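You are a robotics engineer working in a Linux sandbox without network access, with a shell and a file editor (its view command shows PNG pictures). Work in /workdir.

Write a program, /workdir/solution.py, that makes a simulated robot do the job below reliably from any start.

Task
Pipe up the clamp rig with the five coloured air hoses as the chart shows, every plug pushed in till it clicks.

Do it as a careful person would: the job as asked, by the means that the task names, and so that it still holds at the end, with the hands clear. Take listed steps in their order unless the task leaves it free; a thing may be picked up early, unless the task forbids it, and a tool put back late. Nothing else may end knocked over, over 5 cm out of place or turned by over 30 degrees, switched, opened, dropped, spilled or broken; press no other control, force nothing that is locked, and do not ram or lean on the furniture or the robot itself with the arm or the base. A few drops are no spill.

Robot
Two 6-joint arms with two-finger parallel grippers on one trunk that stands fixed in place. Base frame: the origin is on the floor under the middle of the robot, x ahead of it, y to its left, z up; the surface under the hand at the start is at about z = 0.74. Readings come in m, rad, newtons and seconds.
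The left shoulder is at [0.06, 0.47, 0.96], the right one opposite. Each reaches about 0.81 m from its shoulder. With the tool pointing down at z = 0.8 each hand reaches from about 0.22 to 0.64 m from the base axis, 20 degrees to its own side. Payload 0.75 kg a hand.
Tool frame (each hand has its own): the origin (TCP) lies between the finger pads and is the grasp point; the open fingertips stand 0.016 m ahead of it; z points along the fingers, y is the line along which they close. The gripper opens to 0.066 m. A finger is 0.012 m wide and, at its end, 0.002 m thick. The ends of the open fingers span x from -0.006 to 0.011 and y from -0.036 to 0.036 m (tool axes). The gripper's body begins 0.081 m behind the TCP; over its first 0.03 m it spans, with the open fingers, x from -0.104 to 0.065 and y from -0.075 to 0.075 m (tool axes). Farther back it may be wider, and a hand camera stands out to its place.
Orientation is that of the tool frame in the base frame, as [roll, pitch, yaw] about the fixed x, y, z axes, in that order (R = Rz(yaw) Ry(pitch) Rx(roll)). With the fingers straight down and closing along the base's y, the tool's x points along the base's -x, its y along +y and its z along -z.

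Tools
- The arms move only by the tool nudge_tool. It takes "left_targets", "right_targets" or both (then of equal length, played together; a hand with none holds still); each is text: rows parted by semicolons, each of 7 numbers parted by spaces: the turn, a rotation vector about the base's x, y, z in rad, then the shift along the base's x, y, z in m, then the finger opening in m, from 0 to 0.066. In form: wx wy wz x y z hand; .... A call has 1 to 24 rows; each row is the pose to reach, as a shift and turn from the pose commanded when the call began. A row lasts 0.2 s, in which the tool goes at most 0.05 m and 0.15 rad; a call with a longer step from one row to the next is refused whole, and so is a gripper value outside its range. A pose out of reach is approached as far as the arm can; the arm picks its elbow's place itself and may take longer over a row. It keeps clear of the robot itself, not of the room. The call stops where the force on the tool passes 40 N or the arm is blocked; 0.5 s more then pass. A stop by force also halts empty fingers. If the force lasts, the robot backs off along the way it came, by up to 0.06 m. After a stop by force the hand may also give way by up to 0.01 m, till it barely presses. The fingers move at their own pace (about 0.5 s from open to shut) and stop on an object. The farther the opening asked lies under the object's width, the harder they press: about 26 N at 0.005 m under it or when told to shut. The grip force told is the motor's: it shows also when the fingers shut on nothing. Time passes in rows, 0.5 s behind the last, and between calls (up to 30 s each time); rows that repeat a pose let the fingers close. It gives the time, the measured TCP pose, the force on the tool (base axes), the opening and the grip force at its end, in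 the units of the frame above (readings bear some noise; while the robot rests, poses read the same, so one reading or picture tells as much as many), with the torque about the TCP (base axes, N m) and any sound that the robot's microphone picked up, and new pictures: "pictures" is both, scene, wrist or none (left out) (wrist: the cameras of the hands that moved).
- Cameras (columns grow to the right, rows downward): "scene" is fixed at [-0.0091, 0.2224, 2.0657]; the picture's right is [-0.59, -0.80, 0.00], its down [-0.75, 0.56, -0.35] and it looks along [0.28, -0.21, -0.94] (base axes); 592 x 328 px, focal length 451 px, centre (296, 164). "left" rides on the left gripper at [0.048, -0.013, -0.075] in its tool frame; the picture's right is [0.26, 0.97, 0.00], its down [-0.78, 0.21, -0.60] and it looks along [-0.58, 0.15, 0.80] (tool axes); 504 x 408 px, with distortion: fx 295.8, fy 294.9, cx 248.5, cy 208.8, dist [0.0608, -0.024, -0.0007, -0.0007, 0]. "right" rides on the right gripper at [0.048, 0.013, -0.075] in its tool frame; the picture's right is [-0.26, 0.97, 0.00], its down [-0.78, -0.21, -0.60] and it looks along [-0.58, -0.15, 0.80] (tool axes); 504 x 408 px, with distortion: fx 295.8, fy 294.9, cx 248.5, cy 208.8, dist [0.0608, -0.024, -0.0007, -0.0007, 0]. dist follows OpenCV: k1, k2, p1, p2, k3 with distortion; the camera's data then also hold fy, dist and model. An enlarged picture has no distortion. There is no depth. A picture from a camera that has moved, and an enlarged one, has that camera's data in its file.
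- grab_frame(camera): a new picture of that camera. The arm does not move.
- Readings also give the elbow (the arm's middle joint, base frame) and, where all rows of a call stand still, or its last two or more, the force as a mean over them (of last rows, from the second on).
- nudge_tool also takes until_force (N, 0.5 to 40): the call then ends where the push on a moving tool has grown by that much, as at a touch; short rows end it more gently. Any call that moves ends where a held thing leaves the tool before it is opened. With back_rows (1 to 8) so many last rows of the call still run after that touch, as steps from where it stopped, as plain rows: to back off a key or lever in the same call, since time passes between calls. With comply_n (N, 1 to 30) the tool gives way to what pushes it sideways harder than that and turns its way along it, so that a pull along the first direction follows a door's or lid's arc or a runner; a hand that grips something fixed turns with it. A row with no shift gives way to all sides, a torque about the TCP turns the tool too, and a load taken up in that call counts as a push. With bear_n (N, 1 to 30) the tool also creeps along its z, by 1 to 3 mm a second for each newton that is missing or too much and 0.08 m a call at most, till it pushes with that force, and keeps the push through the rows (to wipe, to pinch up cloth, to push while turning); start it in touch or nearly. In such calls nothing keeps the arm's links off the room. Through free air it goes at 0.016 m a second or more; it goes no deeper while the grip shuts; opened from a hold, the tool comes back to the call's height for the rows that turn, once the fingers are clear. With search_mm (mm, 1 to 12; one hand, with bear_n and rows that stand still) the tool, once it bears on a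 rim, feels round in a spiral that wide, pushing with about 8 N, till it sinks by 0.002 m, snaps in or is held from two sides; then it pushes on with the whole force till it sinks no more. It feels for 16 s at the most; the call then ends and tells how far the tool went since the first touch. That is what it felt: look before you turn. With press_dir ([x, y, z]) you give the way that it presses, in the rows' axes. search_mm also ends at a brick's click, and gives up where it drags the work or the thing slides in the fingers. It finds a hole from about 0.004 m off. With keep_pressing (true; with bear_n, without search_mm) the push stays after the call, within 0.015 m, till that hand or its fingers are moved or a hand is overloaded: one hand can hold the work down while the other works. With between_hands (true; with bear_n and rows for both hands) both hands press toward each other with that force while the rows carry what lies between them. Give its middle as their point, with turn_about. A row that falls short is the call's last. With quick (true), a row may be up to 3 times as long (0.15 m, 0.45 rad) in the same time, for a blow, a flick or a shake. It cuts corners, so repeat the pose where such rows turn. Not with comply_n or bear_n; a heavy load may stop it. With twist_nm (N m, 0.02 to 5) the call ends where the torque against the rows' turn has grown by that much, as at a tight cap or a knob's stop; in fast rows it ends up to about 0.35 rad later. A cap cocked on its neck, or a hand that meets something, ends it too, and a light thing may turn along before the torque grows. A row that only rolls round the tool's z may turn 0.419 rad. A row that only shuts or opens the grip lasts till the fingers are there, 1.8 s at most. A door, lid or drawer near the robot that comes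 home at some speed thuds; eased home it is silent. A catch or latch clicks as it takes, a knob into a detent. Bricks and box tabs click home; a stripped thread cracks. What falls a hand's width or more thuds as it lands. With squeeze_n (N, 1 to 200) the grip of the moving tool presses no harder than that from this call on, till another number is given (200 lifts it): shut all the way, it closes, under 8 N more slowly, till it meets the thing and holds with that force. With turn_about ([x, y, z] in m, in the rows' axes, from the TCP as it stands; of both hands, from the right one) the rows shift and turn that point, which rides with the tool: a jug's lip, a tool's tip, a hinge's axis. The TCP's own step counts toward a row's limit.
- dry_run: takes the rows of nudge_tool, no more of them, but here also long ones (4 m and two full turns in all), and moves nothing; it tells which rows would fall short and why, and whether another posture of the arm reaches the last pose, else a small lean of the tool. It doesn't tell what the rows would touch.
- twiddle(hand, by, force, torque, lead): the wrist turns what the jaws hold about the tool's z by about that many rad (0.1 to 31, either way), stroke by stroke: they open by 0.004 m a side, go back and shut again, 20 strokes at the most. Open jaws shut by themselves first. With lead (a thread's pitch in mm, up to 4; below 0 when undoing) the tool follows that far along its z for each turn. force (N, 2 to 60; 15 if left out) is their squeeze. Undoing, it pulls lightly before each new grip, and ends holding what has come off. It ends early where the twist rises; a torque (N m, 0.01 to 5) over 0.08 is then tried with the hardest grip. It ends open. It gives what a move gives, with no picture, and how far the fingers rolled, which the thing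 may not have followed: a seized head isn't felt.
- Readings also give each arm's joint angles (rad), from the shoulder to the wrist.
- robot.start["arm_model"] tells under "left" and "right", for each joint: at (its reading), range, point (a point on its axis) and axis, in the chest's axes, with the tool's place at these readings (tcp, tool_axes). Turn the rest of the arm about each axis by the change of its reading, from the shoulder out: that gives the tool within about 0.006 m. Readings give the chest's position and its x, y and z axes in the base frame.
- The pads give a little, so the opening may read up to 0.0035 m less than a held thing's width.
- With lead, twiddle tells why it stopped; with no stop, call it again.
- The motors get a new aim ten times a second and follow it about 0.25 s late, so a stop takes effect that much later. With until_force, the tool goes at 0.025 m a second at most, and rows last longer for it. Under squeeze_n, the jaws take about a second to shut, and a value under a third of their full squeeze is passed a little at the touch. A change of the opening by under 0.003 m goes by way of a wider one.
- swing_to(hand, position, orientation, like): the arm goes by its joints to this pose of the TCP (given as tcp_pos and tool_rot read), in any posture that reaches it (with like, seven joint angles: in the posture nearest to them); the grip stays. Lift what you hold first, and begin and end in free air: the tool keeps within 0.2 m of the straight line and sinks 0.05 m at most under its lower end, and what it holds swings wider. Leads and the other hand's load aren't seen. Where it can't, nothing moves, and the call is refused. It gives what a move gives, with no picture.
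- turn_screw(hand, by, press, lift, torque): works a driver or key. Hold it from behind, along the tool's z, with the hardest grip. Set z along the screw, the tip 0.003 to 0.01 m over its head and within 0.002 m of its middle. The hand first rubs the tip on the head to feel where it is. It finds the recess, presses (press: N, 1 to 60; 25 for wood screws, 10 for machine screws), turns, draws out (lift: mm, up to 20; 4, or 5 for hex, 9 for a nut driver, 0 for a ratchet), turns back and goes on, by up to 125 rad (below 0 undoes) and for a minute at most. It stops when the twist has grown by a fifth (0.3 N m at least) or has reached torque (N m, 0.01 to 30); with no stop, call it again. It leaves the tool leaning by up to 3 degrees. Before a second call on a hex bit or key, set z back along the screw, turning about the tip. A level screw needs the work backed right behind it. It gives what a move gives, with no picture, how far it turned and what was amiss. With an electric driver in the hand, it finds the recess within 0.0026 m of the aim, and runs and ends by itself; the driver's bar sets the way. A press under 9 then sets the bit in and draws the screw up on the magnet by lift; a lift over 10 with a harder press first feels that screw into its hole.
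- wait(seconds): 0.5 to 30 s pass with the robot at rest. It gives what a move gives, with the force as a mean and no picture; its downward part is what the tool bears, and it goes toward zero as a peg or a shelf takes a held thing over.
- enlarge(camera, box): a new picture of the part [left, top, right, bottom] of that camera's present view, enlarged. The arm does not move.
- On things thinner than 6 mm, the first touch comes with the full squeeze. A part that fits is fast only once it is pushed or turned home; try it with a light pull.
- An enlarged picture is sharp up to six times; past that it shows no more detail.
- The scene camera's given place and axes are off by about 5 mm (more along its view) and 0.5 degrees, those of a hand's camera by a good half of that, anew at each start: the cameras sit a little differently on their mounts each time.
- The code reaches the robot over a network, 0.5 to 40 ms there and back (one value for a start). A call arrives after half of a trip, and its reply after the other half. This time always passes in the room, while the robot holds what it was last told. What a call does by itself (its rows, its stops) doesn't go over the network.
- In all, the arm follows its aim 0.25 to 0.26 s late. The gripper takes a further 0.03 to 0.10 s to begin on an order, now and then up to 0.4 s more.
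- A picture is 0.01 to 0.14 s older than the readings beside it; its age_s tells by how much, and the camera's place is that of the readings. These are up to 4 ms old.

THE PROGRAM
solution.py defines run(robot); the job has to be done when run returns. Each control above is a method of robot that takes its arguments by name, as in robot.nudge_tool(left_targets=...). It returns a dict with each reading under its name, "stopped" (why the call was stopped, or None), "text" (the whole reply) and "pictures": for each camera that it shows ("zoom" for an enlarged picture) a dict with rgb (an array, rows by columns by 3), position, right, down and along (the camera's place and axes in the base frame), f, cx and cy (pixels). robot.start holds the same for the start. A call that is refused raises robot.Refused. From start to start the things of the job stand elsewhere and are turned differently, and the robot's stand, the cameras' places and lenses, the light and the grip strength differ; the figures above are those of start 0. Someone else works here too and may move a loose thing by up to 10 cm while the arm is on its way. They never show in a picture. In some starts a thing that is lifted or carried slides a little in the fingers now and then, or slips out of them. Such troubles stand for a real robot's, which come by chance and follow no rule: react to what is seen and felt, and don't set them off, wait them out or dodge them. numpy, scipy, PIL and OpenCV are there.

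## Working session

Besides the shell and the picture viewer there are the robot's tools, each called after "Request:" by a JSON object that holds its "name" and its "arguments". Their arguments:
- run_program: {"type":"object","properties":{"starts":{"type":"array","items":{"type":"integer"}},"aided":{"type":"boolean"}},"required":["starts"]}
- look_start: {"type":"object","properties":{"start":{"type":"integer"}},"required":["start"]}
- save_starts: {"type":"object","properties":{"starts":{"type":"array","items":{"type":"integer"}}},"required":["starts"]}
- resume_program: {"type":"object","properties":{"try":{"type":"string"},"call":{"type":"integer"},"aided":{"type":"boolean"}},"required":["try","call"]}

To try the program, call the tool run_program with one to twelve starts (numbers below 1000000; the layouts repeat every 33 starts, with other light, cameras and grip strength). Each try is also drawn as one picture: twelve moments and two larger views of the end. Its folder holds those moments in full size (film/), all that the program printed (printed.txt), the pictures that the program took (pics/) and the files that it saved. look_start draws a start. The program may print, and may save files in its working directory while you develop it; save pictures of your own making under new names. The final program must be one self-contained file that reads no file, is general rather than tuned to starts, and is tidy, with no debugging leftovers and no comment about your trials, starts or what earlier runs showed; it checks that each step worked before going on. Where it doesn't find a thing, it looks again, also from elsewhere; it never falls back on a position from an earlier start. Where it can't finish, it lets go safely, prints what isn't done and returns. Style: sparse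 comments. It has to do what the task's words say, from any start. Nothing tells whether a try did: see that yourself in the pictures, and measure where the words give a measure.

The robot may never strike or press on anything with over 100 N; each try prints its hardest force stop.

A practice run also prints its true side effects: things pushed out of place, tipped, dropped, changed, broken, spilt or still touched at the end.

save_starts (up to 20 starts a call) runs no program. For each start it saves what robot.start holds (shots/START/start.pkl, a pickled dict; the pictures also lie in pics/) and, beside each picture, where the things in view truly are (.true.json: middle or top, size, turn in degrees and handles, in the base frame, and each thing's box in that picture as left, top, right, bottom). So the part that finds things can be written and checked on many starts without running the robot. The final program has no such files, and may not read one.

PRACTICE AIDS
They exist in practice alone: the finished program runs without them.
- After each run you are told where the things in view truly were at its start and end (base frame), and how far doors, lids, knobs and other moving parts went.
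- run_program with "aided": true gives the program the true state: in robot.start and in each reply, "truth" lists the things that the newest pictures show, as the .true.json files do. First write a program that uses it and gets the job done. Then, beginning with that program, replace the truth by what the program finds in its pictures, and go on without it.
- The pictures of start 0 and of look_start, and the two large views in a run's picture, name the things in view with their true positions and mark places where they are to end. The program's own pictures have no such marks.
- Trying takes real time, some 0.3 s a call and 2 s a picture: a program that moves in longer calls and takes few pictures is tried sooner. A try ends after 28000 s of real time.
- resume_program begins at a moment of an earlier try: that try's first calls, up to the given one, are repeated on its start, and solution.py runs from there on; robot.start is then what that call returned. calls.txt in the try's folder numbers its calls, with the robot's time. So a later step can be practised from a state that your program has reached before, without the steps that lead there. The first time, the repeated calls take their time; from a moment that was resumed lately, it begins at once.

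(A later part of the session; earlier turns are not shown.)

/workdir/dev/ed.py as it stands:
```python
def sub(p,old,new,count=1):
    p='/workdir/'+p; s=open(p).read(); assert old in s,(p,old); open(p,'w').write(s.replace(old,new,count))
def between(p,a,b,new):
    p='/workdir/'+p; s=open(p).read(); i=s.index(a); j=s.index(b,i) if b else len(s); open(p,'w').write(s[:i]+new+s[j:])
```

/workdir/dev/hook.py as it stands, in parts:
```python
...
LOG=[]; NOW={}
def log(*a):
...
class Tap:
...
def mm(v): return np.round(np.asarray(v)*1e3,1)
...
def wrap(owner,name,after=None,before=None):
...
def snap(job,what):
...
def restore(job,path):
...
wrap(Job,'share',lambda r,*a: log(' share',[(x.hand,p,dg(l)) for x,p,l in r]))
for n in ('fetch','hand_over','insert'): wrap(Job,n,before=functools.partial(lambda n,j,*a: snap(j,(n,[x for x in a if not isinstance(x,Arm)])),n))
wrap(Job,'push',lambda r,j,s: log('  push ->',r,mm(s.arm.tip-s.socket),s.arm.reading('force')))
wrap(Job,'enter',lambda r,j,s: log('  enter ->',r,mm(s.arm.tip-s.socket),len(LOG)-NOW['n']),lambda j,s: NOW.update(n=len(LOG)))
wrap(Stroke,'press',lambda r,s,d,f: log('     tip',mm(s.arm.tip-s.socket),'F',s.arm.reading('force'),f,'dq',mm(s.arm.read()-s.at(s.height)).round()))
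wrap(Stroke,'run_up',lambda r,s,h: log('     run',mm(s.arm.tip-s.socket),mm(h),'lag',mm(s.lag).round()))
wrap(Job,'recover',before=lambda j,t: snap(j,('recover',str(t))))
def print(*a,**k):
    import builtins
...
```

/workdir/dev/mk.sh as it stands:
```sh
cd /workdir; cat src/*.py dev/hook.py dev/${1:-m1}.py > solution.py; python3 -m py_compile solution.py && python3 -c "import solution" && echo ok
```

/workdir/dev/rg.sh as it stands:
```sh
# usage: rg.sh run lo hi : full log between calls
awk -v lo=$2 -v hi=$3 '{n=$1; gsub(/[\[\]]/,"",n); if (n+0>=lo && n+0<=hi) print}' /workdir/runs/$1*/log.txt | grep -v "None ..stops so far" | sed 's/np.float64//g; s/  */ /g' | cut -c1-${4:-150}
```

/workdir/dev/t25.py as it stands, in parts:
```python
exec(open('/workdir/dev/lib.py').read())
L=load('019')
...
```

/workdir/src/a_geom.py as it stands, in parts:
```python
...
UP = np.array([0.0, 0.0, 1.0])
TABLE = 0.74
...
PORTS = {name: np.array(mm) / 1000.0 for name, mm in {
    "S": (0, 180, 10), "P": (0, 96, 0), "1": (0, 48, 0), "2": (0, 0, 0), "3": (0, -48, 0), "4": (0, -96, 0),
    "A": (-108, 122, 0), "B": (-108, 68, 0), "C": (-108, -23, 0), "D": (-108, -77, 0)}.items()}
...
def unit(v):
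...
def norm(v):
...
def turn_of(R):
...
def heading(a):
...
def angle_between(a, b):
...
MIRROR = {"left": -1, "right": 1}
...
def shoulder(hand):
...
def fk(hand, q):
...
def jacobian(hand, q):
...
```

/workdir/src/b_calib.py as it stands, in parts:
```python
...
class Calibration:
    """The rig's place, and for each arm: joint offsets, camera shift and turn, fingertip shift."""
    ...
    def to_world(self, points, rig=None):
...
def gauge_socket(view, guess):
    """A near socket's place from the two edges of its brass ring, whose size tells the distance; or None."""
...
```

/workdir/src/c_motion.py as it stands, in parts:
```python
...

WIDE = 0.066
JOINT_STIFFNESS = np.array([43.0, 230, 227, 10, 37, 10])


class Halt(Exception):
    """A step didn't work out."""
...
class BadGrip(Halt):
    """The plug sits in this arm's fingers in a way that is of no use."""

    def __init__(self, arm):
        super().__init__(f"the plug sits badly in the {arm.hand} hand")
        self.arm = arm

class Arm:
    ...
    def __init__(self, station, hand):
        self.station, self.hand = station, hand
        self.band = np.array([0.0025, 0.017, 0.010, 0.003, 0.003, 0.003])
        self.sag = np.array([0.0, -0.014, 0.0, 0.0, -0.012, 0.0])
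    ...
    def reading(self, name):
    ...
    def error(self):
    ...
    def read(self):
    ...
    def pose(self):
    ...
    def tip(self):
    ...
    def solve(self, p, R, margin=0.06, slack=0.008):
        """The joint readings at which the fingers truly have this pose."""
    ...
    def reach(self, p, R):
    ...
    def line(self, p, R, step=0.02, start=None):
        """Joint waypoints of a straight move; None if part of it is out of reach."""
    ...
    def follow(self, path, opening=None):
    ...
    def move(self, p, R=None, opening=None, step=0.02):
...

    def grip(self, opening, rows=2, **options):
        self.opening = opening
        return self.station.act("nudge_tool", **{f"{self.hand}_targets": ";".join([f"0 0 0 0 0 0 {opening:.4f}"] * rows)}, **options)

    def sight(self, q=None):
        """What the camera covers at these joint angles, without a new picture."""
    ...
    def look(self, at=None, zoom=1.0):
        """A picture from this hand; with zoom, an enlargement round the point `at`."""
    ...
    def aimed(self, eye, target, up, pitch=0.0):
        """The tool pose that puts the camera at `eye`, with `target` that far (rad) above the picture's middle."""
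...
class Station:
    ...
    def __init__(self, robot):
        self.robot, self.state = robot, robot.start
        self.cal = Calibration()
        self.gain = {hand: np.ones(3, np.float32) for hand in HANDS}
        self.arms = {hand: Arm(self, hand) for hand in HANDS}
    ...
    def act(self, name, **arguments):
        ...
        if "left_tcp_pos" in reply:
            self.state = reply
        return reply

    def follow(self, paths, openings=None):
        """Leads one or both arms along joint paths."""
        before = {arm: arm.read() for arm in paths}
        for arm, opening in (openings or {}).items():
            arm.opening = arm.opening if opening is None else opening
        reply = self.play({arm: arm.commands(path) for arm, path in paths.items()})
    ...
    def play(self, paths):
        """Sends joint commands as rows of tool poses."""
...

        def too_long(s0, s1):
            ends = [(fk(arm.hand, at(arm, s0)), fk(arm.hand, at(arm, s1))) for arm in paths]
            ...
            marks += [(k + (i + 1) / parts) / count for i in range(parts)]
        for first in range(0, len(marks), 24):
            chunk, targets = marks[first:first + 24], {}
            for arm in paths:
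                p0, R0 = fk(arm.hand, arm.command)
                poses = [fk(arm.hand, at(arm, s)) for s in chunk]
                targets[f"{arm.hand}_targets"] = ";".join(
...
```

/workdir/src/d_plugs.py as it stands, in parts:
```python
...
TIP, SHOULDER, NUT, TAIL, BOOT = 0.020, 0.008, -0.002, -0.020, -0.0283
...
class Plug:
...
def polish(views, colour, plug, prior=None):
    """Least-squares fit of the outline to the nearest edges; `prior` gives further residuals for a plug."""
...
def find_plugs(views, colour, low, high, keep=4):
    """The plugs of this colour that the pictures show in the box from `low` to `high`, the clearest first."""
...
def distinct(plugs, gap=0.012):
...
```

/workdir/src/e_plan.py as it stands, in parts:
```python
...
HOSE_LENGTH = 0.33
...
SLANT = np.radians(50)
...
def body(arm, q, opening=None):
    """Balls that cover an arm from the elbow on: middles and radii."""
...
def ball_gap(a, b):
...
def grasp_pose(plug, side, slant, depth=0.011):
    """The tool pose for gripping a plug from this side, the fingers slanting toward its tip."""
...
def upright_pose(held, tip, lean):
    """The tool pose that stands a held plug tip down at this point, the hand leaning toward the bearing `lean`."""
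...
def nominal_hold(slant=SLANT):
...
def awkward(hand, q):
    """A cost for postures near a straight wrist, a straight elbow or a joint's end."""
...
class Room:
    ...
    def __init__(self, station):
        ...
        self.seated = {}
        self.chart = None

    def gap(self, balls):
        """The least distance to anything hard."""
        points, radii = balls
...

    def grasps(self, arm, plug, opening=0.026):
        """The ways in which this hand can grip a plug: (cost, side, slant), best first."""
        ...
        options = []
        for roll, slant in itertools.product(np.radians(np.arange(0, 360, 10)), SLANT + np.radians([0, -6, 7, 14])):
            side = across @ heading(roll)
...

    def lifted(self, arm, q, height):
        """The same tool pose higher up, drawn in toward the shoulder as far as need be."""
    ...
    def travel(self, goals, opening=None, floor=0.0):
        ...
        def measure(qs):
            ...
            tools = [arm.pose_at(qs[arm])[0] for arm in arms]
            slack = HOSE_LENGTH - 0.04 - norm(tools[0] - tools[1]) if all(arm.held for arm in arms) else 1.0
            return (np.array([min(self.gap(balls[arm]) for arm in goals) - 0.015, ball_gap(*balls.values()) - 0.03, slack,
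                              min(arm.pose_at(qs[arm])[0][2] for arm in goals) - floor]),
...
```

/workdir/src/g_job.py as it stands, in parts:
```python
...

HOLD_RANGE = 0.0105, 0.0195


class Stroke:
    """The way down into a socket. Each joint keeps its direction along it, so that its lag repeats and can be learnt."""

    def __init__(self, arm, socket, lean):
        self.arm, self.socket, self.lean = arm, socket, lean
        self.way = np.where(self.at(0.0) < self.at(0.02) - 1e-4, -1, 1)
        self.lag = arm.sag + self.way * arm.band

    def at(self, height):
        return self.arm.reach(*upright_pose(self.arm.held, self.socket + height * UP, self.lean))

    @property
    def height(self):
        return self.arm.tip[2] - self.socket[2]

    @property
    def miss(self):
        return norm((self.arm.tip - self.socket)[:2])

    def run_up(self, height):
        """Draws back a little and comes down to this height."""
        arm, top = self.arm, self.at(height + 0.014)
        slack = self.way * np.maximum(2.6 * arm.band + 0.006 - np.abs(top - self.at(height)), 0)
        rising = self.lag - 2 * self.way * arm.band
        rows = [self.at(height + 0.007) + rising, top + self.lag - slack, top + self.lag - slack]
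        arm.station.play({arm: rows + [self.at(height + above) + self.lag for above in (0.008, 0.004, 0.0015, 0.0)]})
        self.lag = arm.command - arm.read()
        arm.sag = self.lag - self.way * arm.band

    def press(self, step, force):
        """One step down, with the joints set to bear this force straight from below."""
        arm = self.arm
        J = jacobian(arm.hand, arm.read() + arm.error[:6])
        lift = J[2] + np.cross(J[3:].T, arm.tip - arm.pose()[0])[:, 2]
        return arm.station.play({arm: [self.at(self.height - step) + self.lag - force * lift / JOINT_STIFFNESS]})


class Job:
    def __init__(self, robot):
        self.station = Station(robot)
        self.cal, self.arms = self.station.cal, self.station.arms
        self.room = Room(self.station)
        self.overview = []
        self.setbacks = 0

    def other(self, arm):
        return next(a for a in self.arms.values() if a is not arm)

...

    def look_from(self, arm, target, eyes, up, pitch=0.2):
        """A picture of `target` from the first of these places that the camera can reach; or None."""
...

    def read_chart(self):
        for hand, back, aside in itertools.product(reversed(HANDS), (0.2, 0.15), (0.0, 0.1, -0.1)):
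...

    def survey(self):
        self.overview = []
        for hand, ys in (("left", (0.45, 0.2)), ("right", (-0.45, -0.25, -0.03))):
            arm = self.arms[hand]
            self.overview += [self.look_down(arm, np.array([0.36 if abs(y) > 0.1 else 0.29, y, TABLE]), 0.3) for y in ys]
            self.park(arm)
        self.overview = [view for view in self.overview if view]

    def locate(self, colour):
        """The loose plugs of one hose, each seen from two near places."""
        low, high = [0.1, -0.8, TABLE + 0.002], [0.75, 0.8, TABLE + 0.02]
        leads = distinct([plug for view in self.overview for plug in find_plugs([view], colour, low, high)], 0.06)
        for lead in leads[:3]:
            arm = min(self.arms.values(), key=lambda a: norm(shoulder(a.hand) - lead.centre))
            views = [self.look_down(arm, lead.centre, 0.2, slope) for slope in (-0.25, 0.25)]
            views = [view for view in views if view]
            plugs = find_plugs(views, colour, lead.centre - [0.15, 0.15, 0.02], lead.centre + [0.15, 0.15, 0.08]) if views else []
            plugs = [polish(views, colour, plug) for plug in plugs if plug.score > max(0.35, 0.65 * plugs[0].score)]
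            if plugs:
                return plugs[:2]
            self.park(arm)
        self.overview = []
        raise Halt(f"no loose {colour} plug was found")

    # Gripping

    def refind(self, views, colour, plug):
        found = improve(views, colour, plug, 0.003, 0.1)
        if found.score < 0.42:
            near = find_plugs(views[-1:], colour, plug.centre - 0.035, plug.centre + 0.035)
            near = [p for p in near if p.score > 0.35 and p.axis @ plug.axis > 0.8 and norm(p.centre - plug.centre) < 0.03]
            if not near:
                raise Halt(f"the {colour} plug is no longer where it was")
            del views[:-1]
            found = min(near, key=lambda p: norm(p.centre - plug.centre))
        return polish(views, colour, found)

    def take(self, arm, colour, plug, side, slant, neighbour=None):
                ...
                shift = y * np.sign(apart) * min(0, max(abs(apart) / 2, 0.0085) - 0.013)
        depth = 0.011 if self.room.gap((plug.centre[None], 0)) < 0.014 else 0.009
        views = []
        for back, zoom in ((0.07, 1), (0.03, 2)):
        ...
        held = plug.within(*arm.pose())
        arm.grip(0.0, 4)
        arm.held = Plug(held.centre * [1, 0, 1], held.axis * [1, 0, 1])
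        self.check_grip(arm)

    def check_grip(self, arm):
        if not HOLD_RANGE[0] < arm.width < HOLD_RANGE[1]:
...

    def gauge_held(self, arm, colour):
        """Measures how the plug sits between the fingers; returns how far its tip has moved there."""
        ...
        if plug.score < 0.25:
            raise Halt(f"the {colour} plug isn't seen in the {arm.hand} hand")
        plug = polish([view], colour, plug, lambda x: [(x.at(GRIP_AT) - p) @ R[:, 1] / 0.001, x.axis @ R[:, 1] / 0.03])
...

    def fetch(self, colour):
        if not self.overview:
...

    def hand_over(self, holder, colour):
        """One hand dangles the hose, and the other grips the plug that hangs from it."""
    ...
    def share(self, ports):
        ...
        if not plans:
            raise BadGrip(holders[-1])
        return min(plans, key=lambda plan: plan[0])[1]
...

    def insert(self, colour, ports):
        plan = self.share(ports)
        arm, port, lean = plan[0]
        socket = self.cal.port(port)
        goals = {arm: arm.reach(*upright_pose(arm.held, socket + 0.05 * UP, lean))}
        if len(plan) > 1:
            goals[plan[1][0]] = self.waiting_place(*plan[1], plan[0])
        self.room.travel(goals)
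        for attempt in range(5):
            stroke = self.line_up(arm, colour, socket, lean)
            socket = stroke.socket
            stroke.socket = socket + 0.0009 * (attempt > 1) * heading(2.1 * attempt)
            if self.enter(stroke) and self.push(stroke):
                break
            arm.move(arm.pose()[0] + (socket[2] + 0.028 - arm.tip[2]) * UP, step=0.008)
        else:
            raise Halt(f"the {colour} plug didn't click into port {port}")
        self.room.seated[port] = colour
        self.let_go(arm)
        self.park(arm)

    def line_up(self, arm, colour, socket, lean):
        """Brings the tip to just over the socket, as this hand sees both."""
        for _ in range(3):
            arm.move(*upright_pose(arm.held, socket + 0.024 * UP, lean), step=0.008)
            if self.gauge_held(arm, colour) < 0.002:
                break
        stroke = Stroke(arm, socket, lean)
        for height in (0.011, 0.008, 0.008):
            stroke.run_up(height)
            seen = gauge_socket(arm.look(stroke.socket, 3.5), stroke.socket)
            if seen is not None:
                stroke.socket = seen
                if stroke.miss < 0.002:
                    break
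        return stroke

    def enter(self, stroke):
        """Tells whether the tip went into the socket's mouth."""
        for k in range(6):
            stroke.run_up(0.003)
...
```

```bash
cd /workdir && cp src/g_job.py /tmp/g_job_old.py && cat > /tmp/e.py <<'E'
import sys; sys.path.insert(0,'/workdir/dev')
from ed import *
c='src/c_motion.py'
sub(c,'[0.0025, 0.017, 0.010, 0.003, 0.003, 0.003]','[0.002, 0.017, 0.010, 0.007, 0.004, 0.007]')
sub(c,'''    def __init__(self, arm):
        super().__init__(f"the plug sits badly in the {arm.hand} hand")
''','''    def __init__(self, arm, why):
        super().__init__(f"the plug in the {arm.hand} hand {why}")
''')
sub(c,'''                for arm in paths:
                    arm.rebase()
''','''                self.rebase()
''')
sub(c,'''            self.state = reply
        return reply
''','''            self.state = reply
        self.clicked = self.clicked or "snap" in (reply.get("heard") or "")
        return reply

    def rebase(self):
        for arm in self.arms.values():
            arm.rebase()
''')
sub(c,'''        self.cal = Calibration()
''','''        self.clicked = False
        self.cal = Calibration()
''')
sub(c,'''    def grip(self, opening, rows=2, **options):
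        self.opening = opening
''','''    def stay(self, opening, rows=2, **options):
        self.opening = opening
''')
e='src/e_plan.py'
sub(e,'''        self.chart = None

''','''        self.chart = None
        self.anchor = None

''')
sub(e,'''            slack = HOSE_LENGTH - 0.04 - norm(tools[0] - tools[1]) if all(arm.held for arm in arms) else 1.0
''','''            ends = [p for p, arm in zip(tools, arms) if arm.held] + ([] if self.anchor is None else [self.anchor])
            slack = HOSE_LENGTH - 0.04 - norm(ends[0] - ends[1]) if len(ends) > 1 else 1.0
''')
sub(e,'ends = [p for p, arm in zip(tools, arms) if arm.held] + ([] if self.anchor is None else [self.anchor])\n            slack = HOSE_LENGTH - 0.04 - norm(ends[0] - ends[1]) if len(ends) > 1','tied = [p for p, arm in zip(tools, arms) if arm.held] + ([] if self.anchor is None else [self.anchor])\n            slack = HOSE_LENGTH - 0.04 - norm(tied[0] - tied[1]) if len(tied) > 1')
sub(e,'''    def grasps(self, arm, plug, opening=0.026):''','''    def grasps(self, arm, plug, slants=(50, 44, 57, 64), opening=0.026):''')
sub(e,'SLANT + np.radians([0, -6, 7, 14])','np.radians(slants)')
sub(e,'''    def lifted(self''','''    def grip_depth(self, arm, plug, side, slant):
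        """How near to the tool point the plug can be taken without the fingertips touching anything."""
        for depth in (0.006, 0.0085):
            q = arm.solve(*grasp_pose(plug, side, slant, depth))
            if q is not None and self.gap(body(arm, q, 0.028)) > 0.002:
                return depth
        return 0.011

    def resting_places(self, arm):
        """Joint angles for laying the held plug on the table where it is easy to grip, best first."""
        slant = np.clip(np.arctan2(arm.held.axis[0], arm.held.axis[2]), SLANT, np.pi - SLANT)
        options = []
        for x, y, bearing in itertools.product((0.29, 0.33, 0.4), np.arange(-0.4, 0.41, 0.05), np.radians(range(60, 301, 30))):
            plug = Plug([x, y, TABLE + 0.025], heading(bearing))
            qs = [arm.solve(*grasp_pose(plug, UP, s)) for s in (slant, SLANT)]
            tail = plug.centre - (np.array([0.45, -0.3 * MIRROR[arm.hand], TABLE]) if self.anchor is None else self.anchor)
            if all(q is not None and q[4] > 0.2 for q in qs) and 0.1 < norm(tail) < HOSE_LENGTH - 0.08:
                balls = [body(arm, q, 0.028) for q in qs]
                if min(self.gap(b) for b in balls) > 0.01 and self.gap((plug.centre[None], 0)) > 0.024:
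                    cost = sum(awkward(arm.hand, q) + self.brush(b) for q, b in zip(qs, balls))
                    options.append((cost + angle_between(tail, plug.axis), qs[0]))
        return [q for _, q in sorted(options, key=lambda option: option[0])]

    def lifted(self''')
g='src/g_job.py'
between(g,'class Stroke:','class Job:','''class Stroke:
    """The way down into a socket. Each joint keeps its direction along it, so that its lag repeats and can be learnt."""

    def __init__(self, arm, port, socket, lean):
        self.arm, self.port, self.socket, self.lean = arm, port, socket, lean
        self.way = np.where(self.at(0.0) < self.at(0.02) - 1e-4, -1, 1)
        self.lag = arm.sag + self.way * arm.band
        self.runs = 0

    def at(self, height):
        return self.arm.reach(*upright_pose(self.arm.held, self.socket + height * UP, self.lean))

    @property
    def height(self):
        return self.arm.tip[2] - self.socket[2]

    @property
    def miss(self):
        return norm((self.arm.tip - self.socket)[:2])

    def run_up(self, height):
        """Draws back a little and comes down to this height."""
        arm, top = self.arm, self.at(height + 0.014)
        slack = self.way * np.maximum(2 * arm.band + 0.005 - np.abs(top - self.at(height)), 0)
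        rows = [top - slack] * 2 + [self.at(height + 0.014 * k) - slack * k * k for k in (0.7, 0.45, 0.25, 0.1, 0.03, 0.0)]
        arm.station.play({arm: [q + self.lag for q in rows]})
        self.runs += 1
        self.lag += (arm.command - arm.read() - self.lag) / min(self.runs, 2.5)
        arm.sag = self.lag - self.way * arm.band

    def step(self, down, force):
        """One small step, with the joints set to bear this force straight from below; tells whether the plug followed."""
        arm, height = self.arm, self.height
        J = jacobian(arm.hand, arm.read() + arm.error[:6])
        lift = J[2] + np.cross(J[3:].T, arm.tip - arm.pose()[0])[:, 2]
        lag = self.lag - 2 * (down < 0) * self.way * arm.band
        arm.station.play({arm: [self.at(height - down) + lag - force * lift / JOINT_STIFFNESS]})
        arm.check_grip()
        return (height - self.height) / down > 0.35

    def enter(self):
        """Leads the tip into the socket's mouth, feeling for it if the tip lands on the rim; tells whether it is in."""
        for k in range(5):
            self.run_up(0.003)
            if self.miss < 0.0007 + 0.0002 * k:
                break
        force = 0.0
        while force < 7 and self.height > INSIDE:
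            force += 0 if self.step(0.002, force) else 2
        if self.height > INSIDE:
            self.arm.stay(0.0, bear_n=8, search_mm=4, press_dir=[0, 0, -1])
            self.arm.station.rebase()
            self.arm.check_grip()
        return self.height <= INSIDE

    def push(self):
        """Presses harder wherever the plug stands still, till it clicks or begins to tip over in the fingers."""
        force = 4.0
        while not self.arm.station.clicked and force < 26 and self.height > -0.021 and self.miss < 0.006:
            force += 0 if self.step(0.0025, force) else 3
        return self.arm.station.clicked

    def pull(self):
        """A light pull; tells whether the plug came out."""
        force = 0.0
        while force < 11 and self.height < 0.004:
            force += 0 if self.step(-0.003, -force) else 3
        return self.height > -0.002


''')
sub(g,'HOLD_RANGE = 0.0105, 0.0195\n','INSIDE = -0.005\nSEATED = 0.009\n')
sub(c,'WIDE = 0.066\n','WIDE = 0.066\nHOLD_RANGE = 0.0105, 0.0195\n')
sub(c,'''    def sight(self, q=None):''','''    def check_grip(self):
        if not HOLD_RANGE[0] < self.width < HOLD_RANGE[1]:
            raise BadGrip(self, "is not held")

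    def sight(self, q=None):''')
between(g,'    def check_grip(self, arm):','    def gauge_held','')
sub(g,'''        self.overview = []
        self.setbacks = 0
''','''        self.overview = []
        self.setbacks = 0
        self.tried = []
        self.entered = None
''')
between(g,'    def look_from(','    def read_chart','''    def look_from(self, arm, target, eyes, up, pitch=0.2, span=None):
        """A picture of `target` from the first of these places that the camera can reach, enlarged if farther than `span`."""
        for eye in eyes:
            q = arm.solve(*arm.aimed(eye, target, up, pitch), 0.1)
            if q is None or q[4] < 0.2:
                continue
            balls = body(arm, q, WIDE)
            other = self.other(arm)
            if self.room.gap(balls) > 0.02 and not self.room.brush(balls) and ball_gap(balls, body(other, other.read())) > 0.035:
                try:
                    self.room.travel({arm: q}, WIDE)
                except NoWay:
                    continue
                return arm.look(target, norm(eye - target) / span if span else 1)
        return None

    def look_down(self, arm, target, height, slope=0.0, span=None):
        outward = unit((target - shoulder(arm.hand)) * [1, 1, 0])
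        aside = np.cross(UP, outward) * slope
        eyes = [target + (height + h) * (UP + aside + k * outward) for h in (0, 0.06, 0.12, 0.18) for k in (0.1, -0.2, -0.5, -0.8)]
        return self.look_from(arm, target, eyes, -outward, span=span)

''')
between(g,'    def survey(self):','    # Gripping','''    def survey(self):
        """Pictures of the table; after a setback also of the rig and round it, from new places."""
        self.overview = []
        shift = 0.03 * min(self.setbacks, 1) * heading(2.4 * self.setbacks)
        for hand, ys in (("left", (0.45, 0.2)), ("right", (-0.45, -0.25, -0.03))):
            arm = self.arms[hand]
            targets = [np.array([0.36 if abs(y) > 0.1 else 0.29, y, TABLE]) + shift for y in ys]
            if self.setbacks:
                targets += [self.cal.to_world([x, 0.04 - y * MIRROR[hand], -0.052]) + shift for x, y in ((-0.08, 0.06), (0.06, 0.18))]
            self.overview += [self.look_down(arm, target, 0.3) for target in targets]
            self.park(arm)
        self.overview = [view for view in self.overview if view]

    def loose(self, plugs):
        return [p for p in plugs if all(norm(p.centre - self.cal.port(name) - SEATED * UP) > 0.02 for name in self.room.seated)]

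    def locate(self, colour):
        """The loose plugs of one hose, each seen from two near places."""
        low, high = [0.1, -0.8, TABLE + 0.002], [0.8, 0.8, TABLE + (0.12 if self.setbacks else 0.02)]
        leads = distinct(self.loose(plug for view in self.overview for plug in find_plugs([view], colour, low, high)), 0.06)
        leads.sort(key=lambda lead: 0.15 * sum(norm(lead.centre - centre) < 0.04 for _, centre, _ in self.tried) - lead.score)
        for lead in leads[:4]:
            for arm in sorted(self.arms.values(), key=lambda a: norm(shoulder(a.hand) - lead.centre)):
                views = [self.look_down(arm, lead.centre, 0.2, slope, 0.23) for slope in (-0.25, 0.25)]
                views = [view for view in views if view]
                if views:
                    break
            low, high = (lead.centre - 0.15) * [1, 1, 0] + (TABLE - 0.012) * UP, lead.centre + [0.15, 0.15, 0.08]
            plugs = self.loose(find_plugs(views, colour, low, high))
            plugs = [polish(views, colour, plug) for plug in plugs if plug.score > max(0.35, 0.65 * plugs[0].score)]
            if plugs:
                return plugs[:2]
            self.park(arm)
        raise Halt(f"no loose {colour} plug was found")

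''')
sub(g,'''        depth = 0.011 if self.room.gap((plug.centre[None], 0)) < 0.014 else 0.009
''','''        depth = self.room.grip_depth(arm, plug, side, slant)
''')
sub(g,'''        arm.grip(0.0, 4)
        arm.held = Plug(held.centre * [1, 0, 1], held.axis * [1, 0, 1])
        self.check_grip(arm)
''','''        arm.stay(0.0, 4)
        arm.held = Plug(held.centre * [1, 0, 1], held.axis * [1, 0, 1])
        arm.check_grip()
''')
sub(g,'''        self.check_grip(arm)
        view = arm.look''','''        arm.check_grip()
        view = arm.look''')
sub(g,'raise Halt(f"the {colour} plug isn\'t seen in the {arm.hand} hand")','raise BadGrip(arm, "isn\'t seen")')
between(g,'    def fetch(self, colour):','    def hand_over','''    def fetch(self, colour, ports):
        """Picks up a loose plug; any grip will do where the right one isn't possible."""
        if not self.overview:
            self.survey()
        plugs = self.locate(colour)
        options = []
        for arm, plug in itertools.product(self.arms.values(), plugs):
            base = norm(shoulder(arm.hand) - plug.centre) - plug.score
            base += 4 * (len(ports) == 1 and not self.room.leans(arm, nominal_hold(), ports[0]))
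            for cost, side, slant in self.room.grasps(arm, plug, (50, 44, 57, 64, 80, 95, 115)):
                repeats = sum(0.5 + 1.5 * (a is arm and s @ side > 0.9) for a, c, s in self.tried if norm(c - plug.centre) < 0.02)
                options.append((base + cost + repeats + 2 * (slant > 1.2), arm, plug, side, slant))
        if not options:
            self.tried += [(None, plug.centre, UP) for plug in plugs]
            raise Halt(f"no {colour} plug can be gripped")
        _, arm, plug, side, slant = min(options, key=lambda option: option[0])
        self.tried.append((arm, plug.centre, side))
        self.park(self.other(arm))
        self.take(arm, colour, plug, side, slant, next((p for p in plugs if p is not plug), None))
        p, R = arm.pose()
        arm.move(p + 0.03 * UP, R, step=0.008)
        self.gauge_held(arm, colour)
        if slant > 1.2:
            raise BadGrip(arm, "has to be laid down better")
        self.room.travel({arm: self.room.lifted(arm, arm.read(), 0.05 if len(ports) == 1 else TABLE + 0.33 - p[2])})

''')
sub(g,'raise BadGrip(holders[-1])','''stuck = [arm for arm in holders if not any(self.room.leans(arm, arm.held, port) for port in ports)]
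            raise BadGrip((stuck or holders)[-1], "can't be brought to its port")''')
between(g,'    def insert(self',None,'''    def insert(self, colour, ports):
        plan = self.share(ports)
        arm, port, lean = plan[0]
        socket = self.cal.port(port)
        goals = {arm: arm.reach(*upright_pose(arm.held, socket + 0.05 * UP, lean))}
        if len(plan) > 1:
            goals[plan[1][0]] = self.waiting_place(*plan[1], plan[0])
        self.room.travel(goals)
        self.station.clicked = False
        for _ in range(3):
            stroke = self.line_up(arm, colour, port, socket, lean)
            if stroke.enter():
                self.entered = stroke
                return
            socket = stroke.socket
            arm.move(arm.pose()[0] + (0.028 - stroke.height) * UP, step=0.008)
        raise Halt(f"the {colour} plug didn't go into port {port}")

    def line_up(self, arm, colour, port, socket, lean):
        """Brings the tip to just over the socket, as this hand sees both."""
        for _ in range(3):
            arm.move(*upright_pose(arm.held, socket + 0.024 * UP, lean), step=0.008)
            if self.gauge_held(arm, colour) < 0.002:
                break
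        stroke = Stroke(arm, port, socket, lean)
        for height in (0.01, 0.008, 0.006):
            stroke.run_up(height)
            seen = gauge_socket(arm.look(stroke.socket, 3.5), stroke.socket)
            if seen is not None:
                stroke.socket, off = seen, norm(seen - stroke.socket)
                if off < 0.002:
                    break
        return stroke

    def seat(self, colour):
        """Pushes the entered plug home. One that was let go without a click is gripped anew where it stands."""
        stroke = self.entered
        arm, port = stroke.arm, stroke.port
        again = not arm.held and not self.station.clicked
        if again:
            self.entered = None
            self.take(arm, colour, Plug(stroke.socket + 0.012 * UP, -UP), heading(stroke.lean), SLANT)
            self.gauge_held(arm, colour)
            self.entered = stroke = Stroke(arm, port, np.r_[arm.tip[:2], stroke.socket[2]], stroke.lean)
        deep = again and stroke.height < SEATED - TIP + 0.002
        if not (self.station.clicked or stroke.push()):
            if not again:
                raise BadGrip(arm, f"didn't click into port {port}")
            if stroke.pull():
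                self.entered = None
                raise Halt(f"the {colour} plug didn't click into port {port}")
            if not deep:
                raise BadGrip(arm, f"is stuck in port {port}")
        self.entered = None
        self.room.seated[port] = colour
        self.let_go(arm)
        self.park(arm)

    # Going on after setbacks

    def let_go(self, arm):
        arm.follow([arm.read()])
        arm.held = None
        arm.stay(0.028)
        p, R = arm.pose()
        for way in (-0.08 * R[:, 2], -0.04 * R[:, 2] + 0.04 * UP, 0.05 * UP):
            path = arm.line(p + way, R, 0.012)
            if path:
                arm.follow(path)
                break

    def put_down(self, arm):
        """Lets go, over the table unless something else bears the hose."""
        if arm.width > 0.003 and not self.other(arm).held and not self.entered:
            for q in self.room.resting_places(arm)[:3]:
                with contextlib.suppress(NoWay):
                    self.room.travel({arm: q})
                    break
        self.let_go(arm)

    def recover(self, trouble):
        holders = [arm for arm in self.arms.values() if arm.held]
        bad = [arm for arm in holders if not HOLD_RANGE[0] < arm.width < HOLD_RANGE[1]]
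        if isinstance(trouble, BadGrip):
            bad = [arm for arm in holders if arm in bad or arm is trouble.arm]
        elif self.entered:
            bad = [arm for arm in holders if arm in bad or arm is self.entered.arm]
        elif self.setbacks % 3 == 0:
            bad = bad or holders[:1]
        for arm in bad:
            self.put_down(arm)
        for arm in self.arms.values():
            if not arm.held and not (self.entered and arm is self.entered.arm):
                if arm.opening < WIDE and arm not in bad:
                    self.let_go(arm)
                self.park(arm)
        if not any(arm.held for arm in self.arms.values()):
            self.overview = []

    def step(self, colour, todo):
        holders = [arm for arm in self.arms.values() if arm.held]
        if self.entered:
            self.seat(colour)
        elif len(holders) == len(todo):
            self.insert(colour, todo)
        elif holders:
            self.hand_over(holders[0], colour)
        else:
            self.fetch(colour, todo)

    def pipe(self, colour, ports):
        """Plugs in both ends of one hose; tells whether that worked."""
        self.setbacks, self.tried, trouble = 0, [], None
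        while self.setbacks < 10:
            todo = [port for port in ports if port not in self.room.seated]
            self.room.anchor = next((self.cal.port(port) + 0.04 * UP for port in ports if todo and port not in todo), None)
            if not todo:
                return True
            try:
                if trouble:
                    self.recover(trouble)
                    trouble = None
                self.step(colour, todo)
            except Halt as halt:
                print(f"{colour} hose: {halt}")
                self.setbacks, trouble = self.setbacks + 1, halt
        self.clear_hands()
        return False

    def clear_hands(self):
        for arm in self.arms.values():
            for action in (self.put_down, self.let_go):
                if arm.held or arm.opening < 0.02:
                    with contextlib.suppress(Halt):
                        (action if arm.held else self.let_go)(arm)
        self.entered, self.room.anchor, self.overview = None, None, []
        for arm in self.arms.values():
            with contextlib.suppress(Halt):
                self.park(arm)
''')
between('dev/hook.py',"for n in ('fetch'","wrap(Job,'recover'",'''for n in ('fetch','hand_over','insert'): wrap(Job,n,before=functools.partial(lambda n,j,*a: snap(j,(n,[x for x in a if not isinstance(x,Arm)])),n))
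def n0(*a): NOW.update(n=len(LOG))
for n in ('enter','push','pull'): wrap(Stroke,n,functools.partial(lambda n,r,s: log(' ',n,'->',r,s.port,mm(s.arm.tip-s.socket),s.arm.reading('force'),len(LOG)-NOW['n']),n),n0)
wrap(Stroke,'step',lambda r,s,d,f: log('     tip',mm(s.arm.tip-s.socket),'F',s.arm.reading('force'),f))
wrap(Stroke,'run_up',lambda r,s,h: log('     tip run',mm(s.arm.tip-s.socket),mm(h),'lag',mm(s.lag).round()))
wrap(Job,'put_down',before=lambda j,a: log(' put_down',a.hand,mm(a.width)))
''')
E
python3 /tmp/e.py; grep -n "\.grip(" src/*.py; cat > dev/e10.py <<'E'
def run(robot):
    job=Job(Tap(robot)); restore(job,'/workdir/runs/016_start15/state476.pkl'); st=job.station
    try:
        job.pipe('green','3C'); job.pipe('white','4D')
    except Exception: log(traceback.format_exc())
    job.station.act('grab_frame',camera='scene'); log('END',NOW['t'])
E
sh dev/mk.sh e10
```

```text
ok
```

Request:
{"name": "resume_program", "arguments": {"try": "016_start15", "call": 476, "aided": true}}

```text
start 15: the program ran to its end; ended at 605 s after 33 calls; force stops 0; side effects: none; picture: runs/022_start15/film.png
truly, at the start (base frame, m): red air hose middle [0.378, -0.298, 0.744]; red hose plug middle [0.276, -0.342, 0.747], turned -167.0 degrees; red hose plug middle [0.267, -0.301, 0.747], turned -167.0 degrees; blue air hose middle [0.512, 0.275, 0.744]; blue hose plug middle [0.4, 0.264, 0.747], turned 174.0 degrees; blue hose plug middle [0.404, 0.306, 0.747], turned 176.0 degrees; yellow air hose middle [0.428, -0.464, 0.744]; yellow hose plug middle [0.323, -0.422, 0.747], turned 147.0 degrees; yellow hose plug middle [0.346, -0.387, 0.747], turned 148.0 degrees; green air hose middle [0.385, 0.165, 0.744]; green hose plug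 middle [0.274, 0.192, 0.747], turned 145.0 degrees; green hose plug middle [0.299, 0.226, 0.747], turned 144.0 degrees; white air hose middle [0.317, -0.069, 0.744]; white hose plug middle [0.284, 0.038, 0.747], turned 95.0 degrees; white hose plug middle [0.325, 0.042, 0.747], turned 97.0 degrees
truly, at the end (base frame, m): red air hose middle [0.486, 0.053, 0.891]; red hose plug middle [0.518, 0.011, 0.804], turned 34.0 degrees; red hose plug middle [0.487, 0.046, 0.771], turned 35.0 degrees; blue air hose middle [0.507, 0.262, 0.744]; blue hose plug middle [0.396, 0.275, 0.747], turned 165.0 degrees; blue hose plug middle [0.41, 0.32, 0.747], turned 160.0 degrees; yellow air hose middle [0.449, 0.164, 0.752]; yellow hose plug middle [0.467, 0.056, 0.76], turned 15.0 degrees; green air hose middle [0.385, 0.165, 0.744]; green hose plug middle [0.274, 0.192, 0.747], turned 145.0 degrees; green hose plug middle [0.299, 0.226, 0.747], turned 144.0 degrees; white air hose middle [0.317, -0.069, 0.744]; white hose plug middle [0.284, 0.038, 0.747], turned 96.0 degrees; white hose plug middle [0.325, 0.043, 0.747], turned 97.0 degrees
```

```bash
cd /workdir && sh dev/rg.sh 022 0 400 150 | grep -v "find.* 1 |" | head -120
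```

```text
[2] == ('insert', ['green', ['C']]) t 592.0 cpu 1
[2] share [('left', 'C', (151.2))]
[2] PRINT green hose: there is no free way for the arm
[2] == ('recover', 'there is no free way for the arm') t 592.0 cpu 4
[2] put_down left 0.0
[2] REFUSED nudge_tool row 1 steps farther than a row can; nothing moved
[2] PRINT green hose: nudge_tool was refused: row 1 steps farther than a row can; nothing moved
[2] == ('recover', 'nudge_tool was refused: row 1 steps farther than a row can; nothing moved') t 592.0 cpu 5
[2] put_down left 0.0
[2] REFUSED nudge_tool row 1 steps farther than a row can; nothing moved
[2] PRINT green hose: nudge_tool was refused: row 1 steps farther than a row can; nothing moved
[2] == ('recover', 'nudge_tool was refused: row 1 steps farther than a row can; nothing moved') t 592.0 cpu 5
[2] put_down left 0.0
[2] REFUSED nudge_tool row 1 steps farther than a row can; nothing moved
[2] PRINT green hose: nudge_tool was refused: row 1 steps farther than a row can; nothing moved
[2] == ('recover', 'nudge_tool was refused: row 1 steps farther than a row can; nothing moved') t 592.0 cpu 5
[2] put_down left 0.0
[2] REFUSED nudge_tool row 1 steps farther than a row can; nothing moved
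[2] PRINT green hose: nudge_tool was refused: row 1 steps farther than a row can; nothing moved
[2] == ('recover', 'nudge_tool was refused: row 1 steps farther than a row can; nothing moved') t 592.0 cpu 5
[2] put_down left 0.0
[2] REFUSED nudge_tool row 1 steps farther than a row can; nothing moved
[2] PRINT green hose: nudge_tool was refused: row 1 steps farther than a row can; nothing moved
[2] == ('recover', 'nudge_tool was refused: row 1 steps farther than a row can; nothing moved') t 592.0 cpu 5
[2] put_down left 0.0
[2] REFUSED nudge_tool row 1 steps farther than a row can; nothing moved
[2] PRINT green hose: nudge_tool was refused: row 1 steps farther than a row can; nothing moved
[2] == ('recover', 'nudge_tool was refused: row 1 steps farther than a row can; nothing moved') t 592.0 cpu 5
[2] put_down left 0.0
[2] REFUSED nudge_tool row 1 steps farther than a row can; nothing moved
[2] PRINT green hose: nudge_tool was refused: row 1 steps farther than a row can; nothing moved
[2] == ('recover', 'nudge_tool was refused: row 1 steps farther than a row can; nothing moved') t 592.0 cpu 5
[2] put_down left 0.0
[2] REFUSED nudge_tool row 1 steps farther than a row can; nothing moved
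[2] PRINT green hose: nudge_tool was refused: row 1 steps farther than a row can; nothing moved
[2] == ('recover', 'nudge_tool was refused: row 1 steps farther than a row can; nothing moved') t 592.0 cpu 5
[2] put_down left 0.0
[2] REFUSED nudge_tool row 1 steps farther than a row can; nothing moved
[2] PRINT green hose: nudge_tool was refused: row 1 steps farther than a row can; nothing moved
[2] put_down left 0.0
[2] REFUSED nudge_tool row 1 steps farther than a row can; nothing moved
[2] REFUSED nudge_tool row 1 steps farther than a row can; nothing moved
[2] REFUSED nudge_tool row 1 steps farther than a row can; nothing moved
[4] == ('hand_over', ['white']) t 598.8 cpu 5
[5] REFUSED nudge_tool row 1 steps farther than a row can; nothing moved
[5] PRINT white hose: nudge_tool was refused: row 1 steps farther than a row can; nothing moved
[5] == ('recover', 'nudge_tool was refused: row 1 steps farther than a row can; nothing moved') t 601.8 cpu 5
[5] put_down left 0.0
[5] REFUSED nudge_tool row 1 steps farther than a row can; nothing moved
[5] PRINT white hose: nudge_tool was refused: row 1 steps farther than a row can; nothing moved
[5] == ('recover', 'nudge_tool was refused: row 1 steps farther than a row can; nothing moved') t 601.8 cpu 5
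[5] put_down left 0.0
[5] REFUSED nudge_tool row 1 steps farther than a row can; nothing moved
[5] PRINT white hose: nudge_tool was refused: row 1 steps farther than a row can; nothing moved
[5] == ('recover', 'nudge_tool was refused: row 1 steps farther than a row can; nothing moved') t 601.8 cpu 5
[5] put_down left 0.0
[5] REFUSED nudge_tool row 1 steps farther than a row can; nothing moved
[5] PRINT white hose: nudge_tool was refused: row 1 steps farther than a row can; nothing moved
[5] == ('recover', 'nudge_tool was refused: row 1 steps farther than a row can; nothing moved') t 601.8 cpu 5
[5] put_down left 0.0
[5] REFUSED nudge_tool row 1 steps farther than a row can; nothing moved
[5] PRINT white hose: nudge_tool was refused: row 1 steps farther than a row can; nothing moved
[5] == ('recover', 'nudge_tool was refused: row 1 steps farther than a row can; nothing moved') t 601.8 cpu 5
[5] put_down left 0.0
[5] REFUSED nudge_tool row 1 steps farther than a row can; nothing moved
[5] PRINT white hose: nudge_tool was refused: row 1 steps farther than a row can; nothing moved
[5] == ('recover', 'nudge_tool was refused: row 1 steps farther than a row can; nothing moved') t 601.8 cpu 5
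[5] put_down left 0.0
[5] REFUSED nudge_tool row 1 steps farther than a row can; nothing moved
[5] PRINT white hose: nudge_tool was refused: row 1 steps farther than a row can; nothing moved
[5] == ('recover', 'nudge_tool was refused: row 1 steps farther than a row can; nothing moved') t 601.8 cpu 5
[5] put_down left 0.0
[5] REFUSED nudge_tool row 1 steps farther than a row can; nothing moved
[5] PRINT white hose: nudge_tool was refused: row 1 steps farther than a row can; nothing moved
[5] == ('recover', 'nudge_tool was refused: row 1 steps farther than a row can; nothing moved') t 601.8 cpu 5
[5] put_down left 0.0
[5] REFUSED nudge_tool row 1 steps farther than a row can; nothing moved
[5] PRINT white hose: nudge_tool was refused: row 1 steps farther than a row can; nothing moved
[5] == ('recover', 'nudge_tool was refused: row 1 steps farther than a row can; nothing moved') t 601.8 cpu 5
[5] put_down left 0.0
[5] REFUSED nudge_tool row 1 steps farther than a row can; nothing moved
[5] PRINT white hose: nudge_tool was refused: row 1 steps farther than a row can; nothing moved
[5] put_down left 0.0
[5] REFUSED nudge_tool row 1 steps farther than a row can; nothing moved
[5] REFUSED nudge_tool row 1 steps farther than a row can; nothing moved
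[5] REFUSED nudge_tool row 1 steps farther than a row can; nothing moved
[8] END 604.8
```

```bash
cd /workdir && cat > /tmp/e.py <<'E'
import sys; sys.path.insert(0,'/workdir/dev')
from ed import *
c='src/c_motion.py'
between(c,'        def too_long(s0, s1):','        for first in range','''        def cut(s0, s1):
            ends = [(fk(arm.hand, at(arm, s0)), fk(arm.hand, at(arm, s1))) for arm in paths]
            rows = max(max(norm(a[0] - b[0]) / 0.047, norm(turn_of(a[1] @ b[1].T)) / 0.14) for a, b in ends)
            rows = max(rows, *(np.abs(at(arm, s1) - at(arm, s0)).max() / 0.25 for arm in paths))
            stops = np.linspace(s0, s1, int(rows) + 2)
            return [s1] if rows < 1 else [s for a, b in zip(stops, stops[1:]) for s in cut(a, b)]

        marks = [s for k in range(count) for s in cut(k / count, (k + 1) / count)]
''')
g='src/g_job.py'
between(g,'    def clear_hands(self):',None,'''    def clear_hands(self):
        for arm in self.arms.values():
            for release in (self.put_down, self.let_go):
                if arm.held:
                    with contextlib.suppress(Halt):
                        release(arm)
        self.entered, self.room.anchor, self.overview = None, None, []
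        for arm in self.arms.values():
            with contextlib.suppress(Halt):
                self.park(arm)


def run(robot):
    job = Job(robot)
    try:
        calibrate(job.station)
        chart = job.read_chart()
    except Halt as halt:
        print(f"Not done: no hose is plugged in, as {halt}.")
        return
    # From left to right, so that the finished hoses stay out of the way.
    todo = sorted(chart, key=lambda colour: -min(PORTS[port][1] for port in chart[colour]))
    for _ in range(2):
        todo = [colour for colour in todo if not job.pipe(colour, chart[colour])]
    for colour in todo:
        print(f"Not done: the {colour} hose isn't in port {' and '.join(p for p in chart[colour] if p not in job.room.seated)}.")
    if not todo:
        print("All five hoses have clicked in at both ends.")
''')
E
python3 /tmp/e.py; cat > dev/m1.py <<'E'
run0=run
class Enough(Exception): pass
def count(j,t):
    NOW['set']=NOW.get('set',0)+1
    if NOW['set']>9: raise Enough()
wrap(Job,'recover',before=count)
def piped(r,j,col,ports):
    j.station.act('grab_frame',camera='scene')
    log('DONE' if r else 'FAILED',col,NOW['t'],[t['centre'] for t in NOW['truth'] if t['name']==col+' hose plug'])
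wrap(Job,'pipe',piped)
def run(robot):
    tap=Tap(robot)
    try: run0(tap)
    except Enough: log('ENOUGH')
    except Exception: log(traceback.format_exc())
    tap.grab_frame(camera='scene'); log('END',NOW['t'])
E
cat > dev/sum.sh <<'E'
# usage: sum.sh run-glob : setbacks and outcomes
for d in /workdir/runs/$1*; do echo "#### $(basename $d) ok:$(grep -c '\] DONE' $d/log.txt) $(grep END $d/log.txt) enter-:$(grep -c 'enter -> False' $d/log.txt) search:$(grep -c 'reply.*first touch' $d/log.txt) push-:$(grep -c 'push -> False' $d/log.txt)"; grep "PRINT\|FAILED\|ENOUGH\|Error\|REFUSED" $d/log.txt | grep -v "All five" | sed 's/np.float64//g; s/PRINT //; s/a move was stopped: stopped in//' | cut -c1-${2:-125} | uniq -f1; done
E
sh dev/mk.sh m1; cat src/f_survey.py | sed -n 1,62p
```

```text
ok

# ---------------------------------------------------------------- first look round

def white_balance(views):
    pixels = np.concatenate([v.rgb[::6, ::6].reshape(-1, 3) for v in views])
    level = pixels.mean(1)
    plain = pixels[(level > np.percentile(level, 45)) & (np.ptp(pixels, axis=1) < 0.35 * level)]
    return (150 / np.median(plain, axis=0)).astype(np.float32)


def calibrate(station):
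    """Finds the rig, and from pictures of its sockets the errors of both arms and cameras."""
    cal = station.cal
    for arm in station.arms.values():
        arm.move(arm.pose()[0] * [1, 1, 0] + [0, 0, 1.06], opening=WIDE, step=0.04)
        arm.follow(joint_line(arm.read(), arm.solve(*park_pose(arm.hand))))
        arm.rebase()
    for hand, arm in station.arms.items():
        side, views = -MIRROR[hand], []
        for guess in ([cal.to_world([-0.05, 0.03, 0])] if cal.rig is not None else []) + [
                np.array([x, y, PORT_Z]) for x in (0.46, 0.38, 0.54) for y in (-0.03, 0.08, -0.14)]:
            q = arm.solve(*arm.aimed(guess + [-0.14, 0.06 * side, 0.30], guess, -UP, 0.42))
            if q is None:
                continue
            arm.follow(joint_line(arm.read(), q))
            views.append(arm.look())
            station.gain[hand] = station.gain[hand] * white_balance(views[-1:])
            views[-1].rgb *= white_balance(views[-1:])
            match = match_rig(views[-1])
            if match:
                break
        else:
            raise Halt("the rig wasn't found")
        if cal.rig is None:
            cal.rig = match[0]
        cal.marks.append((views[-1], SOCKETS[match[1]], match[2], 1.0, False))
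        cal.fit()
        middle = cal.to_world([-0.05, 0.03, 0])
        for bearing, height, away, roll in ((190, 0.20, 0.13, -1.0), (150, 0.17, 0.19, -0.5), (100, 0.17, 0.19, 0.0),
                                            (120, 0.20, 0.13, 0.9), (170, 0.20, 0.15, 1.1)):
            eye = middle + away * heading(np.radians(bearing) * side) + height * UP
            q = arm.solve(*arm.aimed(eye, middle, turn(unit(middle - eye) * roll * side) @ -UP, 0.3), 0.1)
            if q is not None and q[4] > 0.2:
                arm.follow(joint_line(arm.read(), q))
                views.append(arm.look())
                match = match_rig(views[-1])
                if match:
                    cal.marks.append((views[-1], SOCKETS[match[1]], match[2], 1.0, False))
                else:
                    note_sockets(views[-1], 0.012)
                cal.fit()
        cal.marks = [m for m in cal.marks if m[0].hand != hand]
        for view in views:
            note_sockets(view)
        note_fingertips(views)
        cal.fit()
        arm.follow(joint_line(arm.read(), arm.solve(*park_pose(hand))))



class Chart:
    """The chart on its easel. Places on it are given in m from its top left corner, rightward and downward."""
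```

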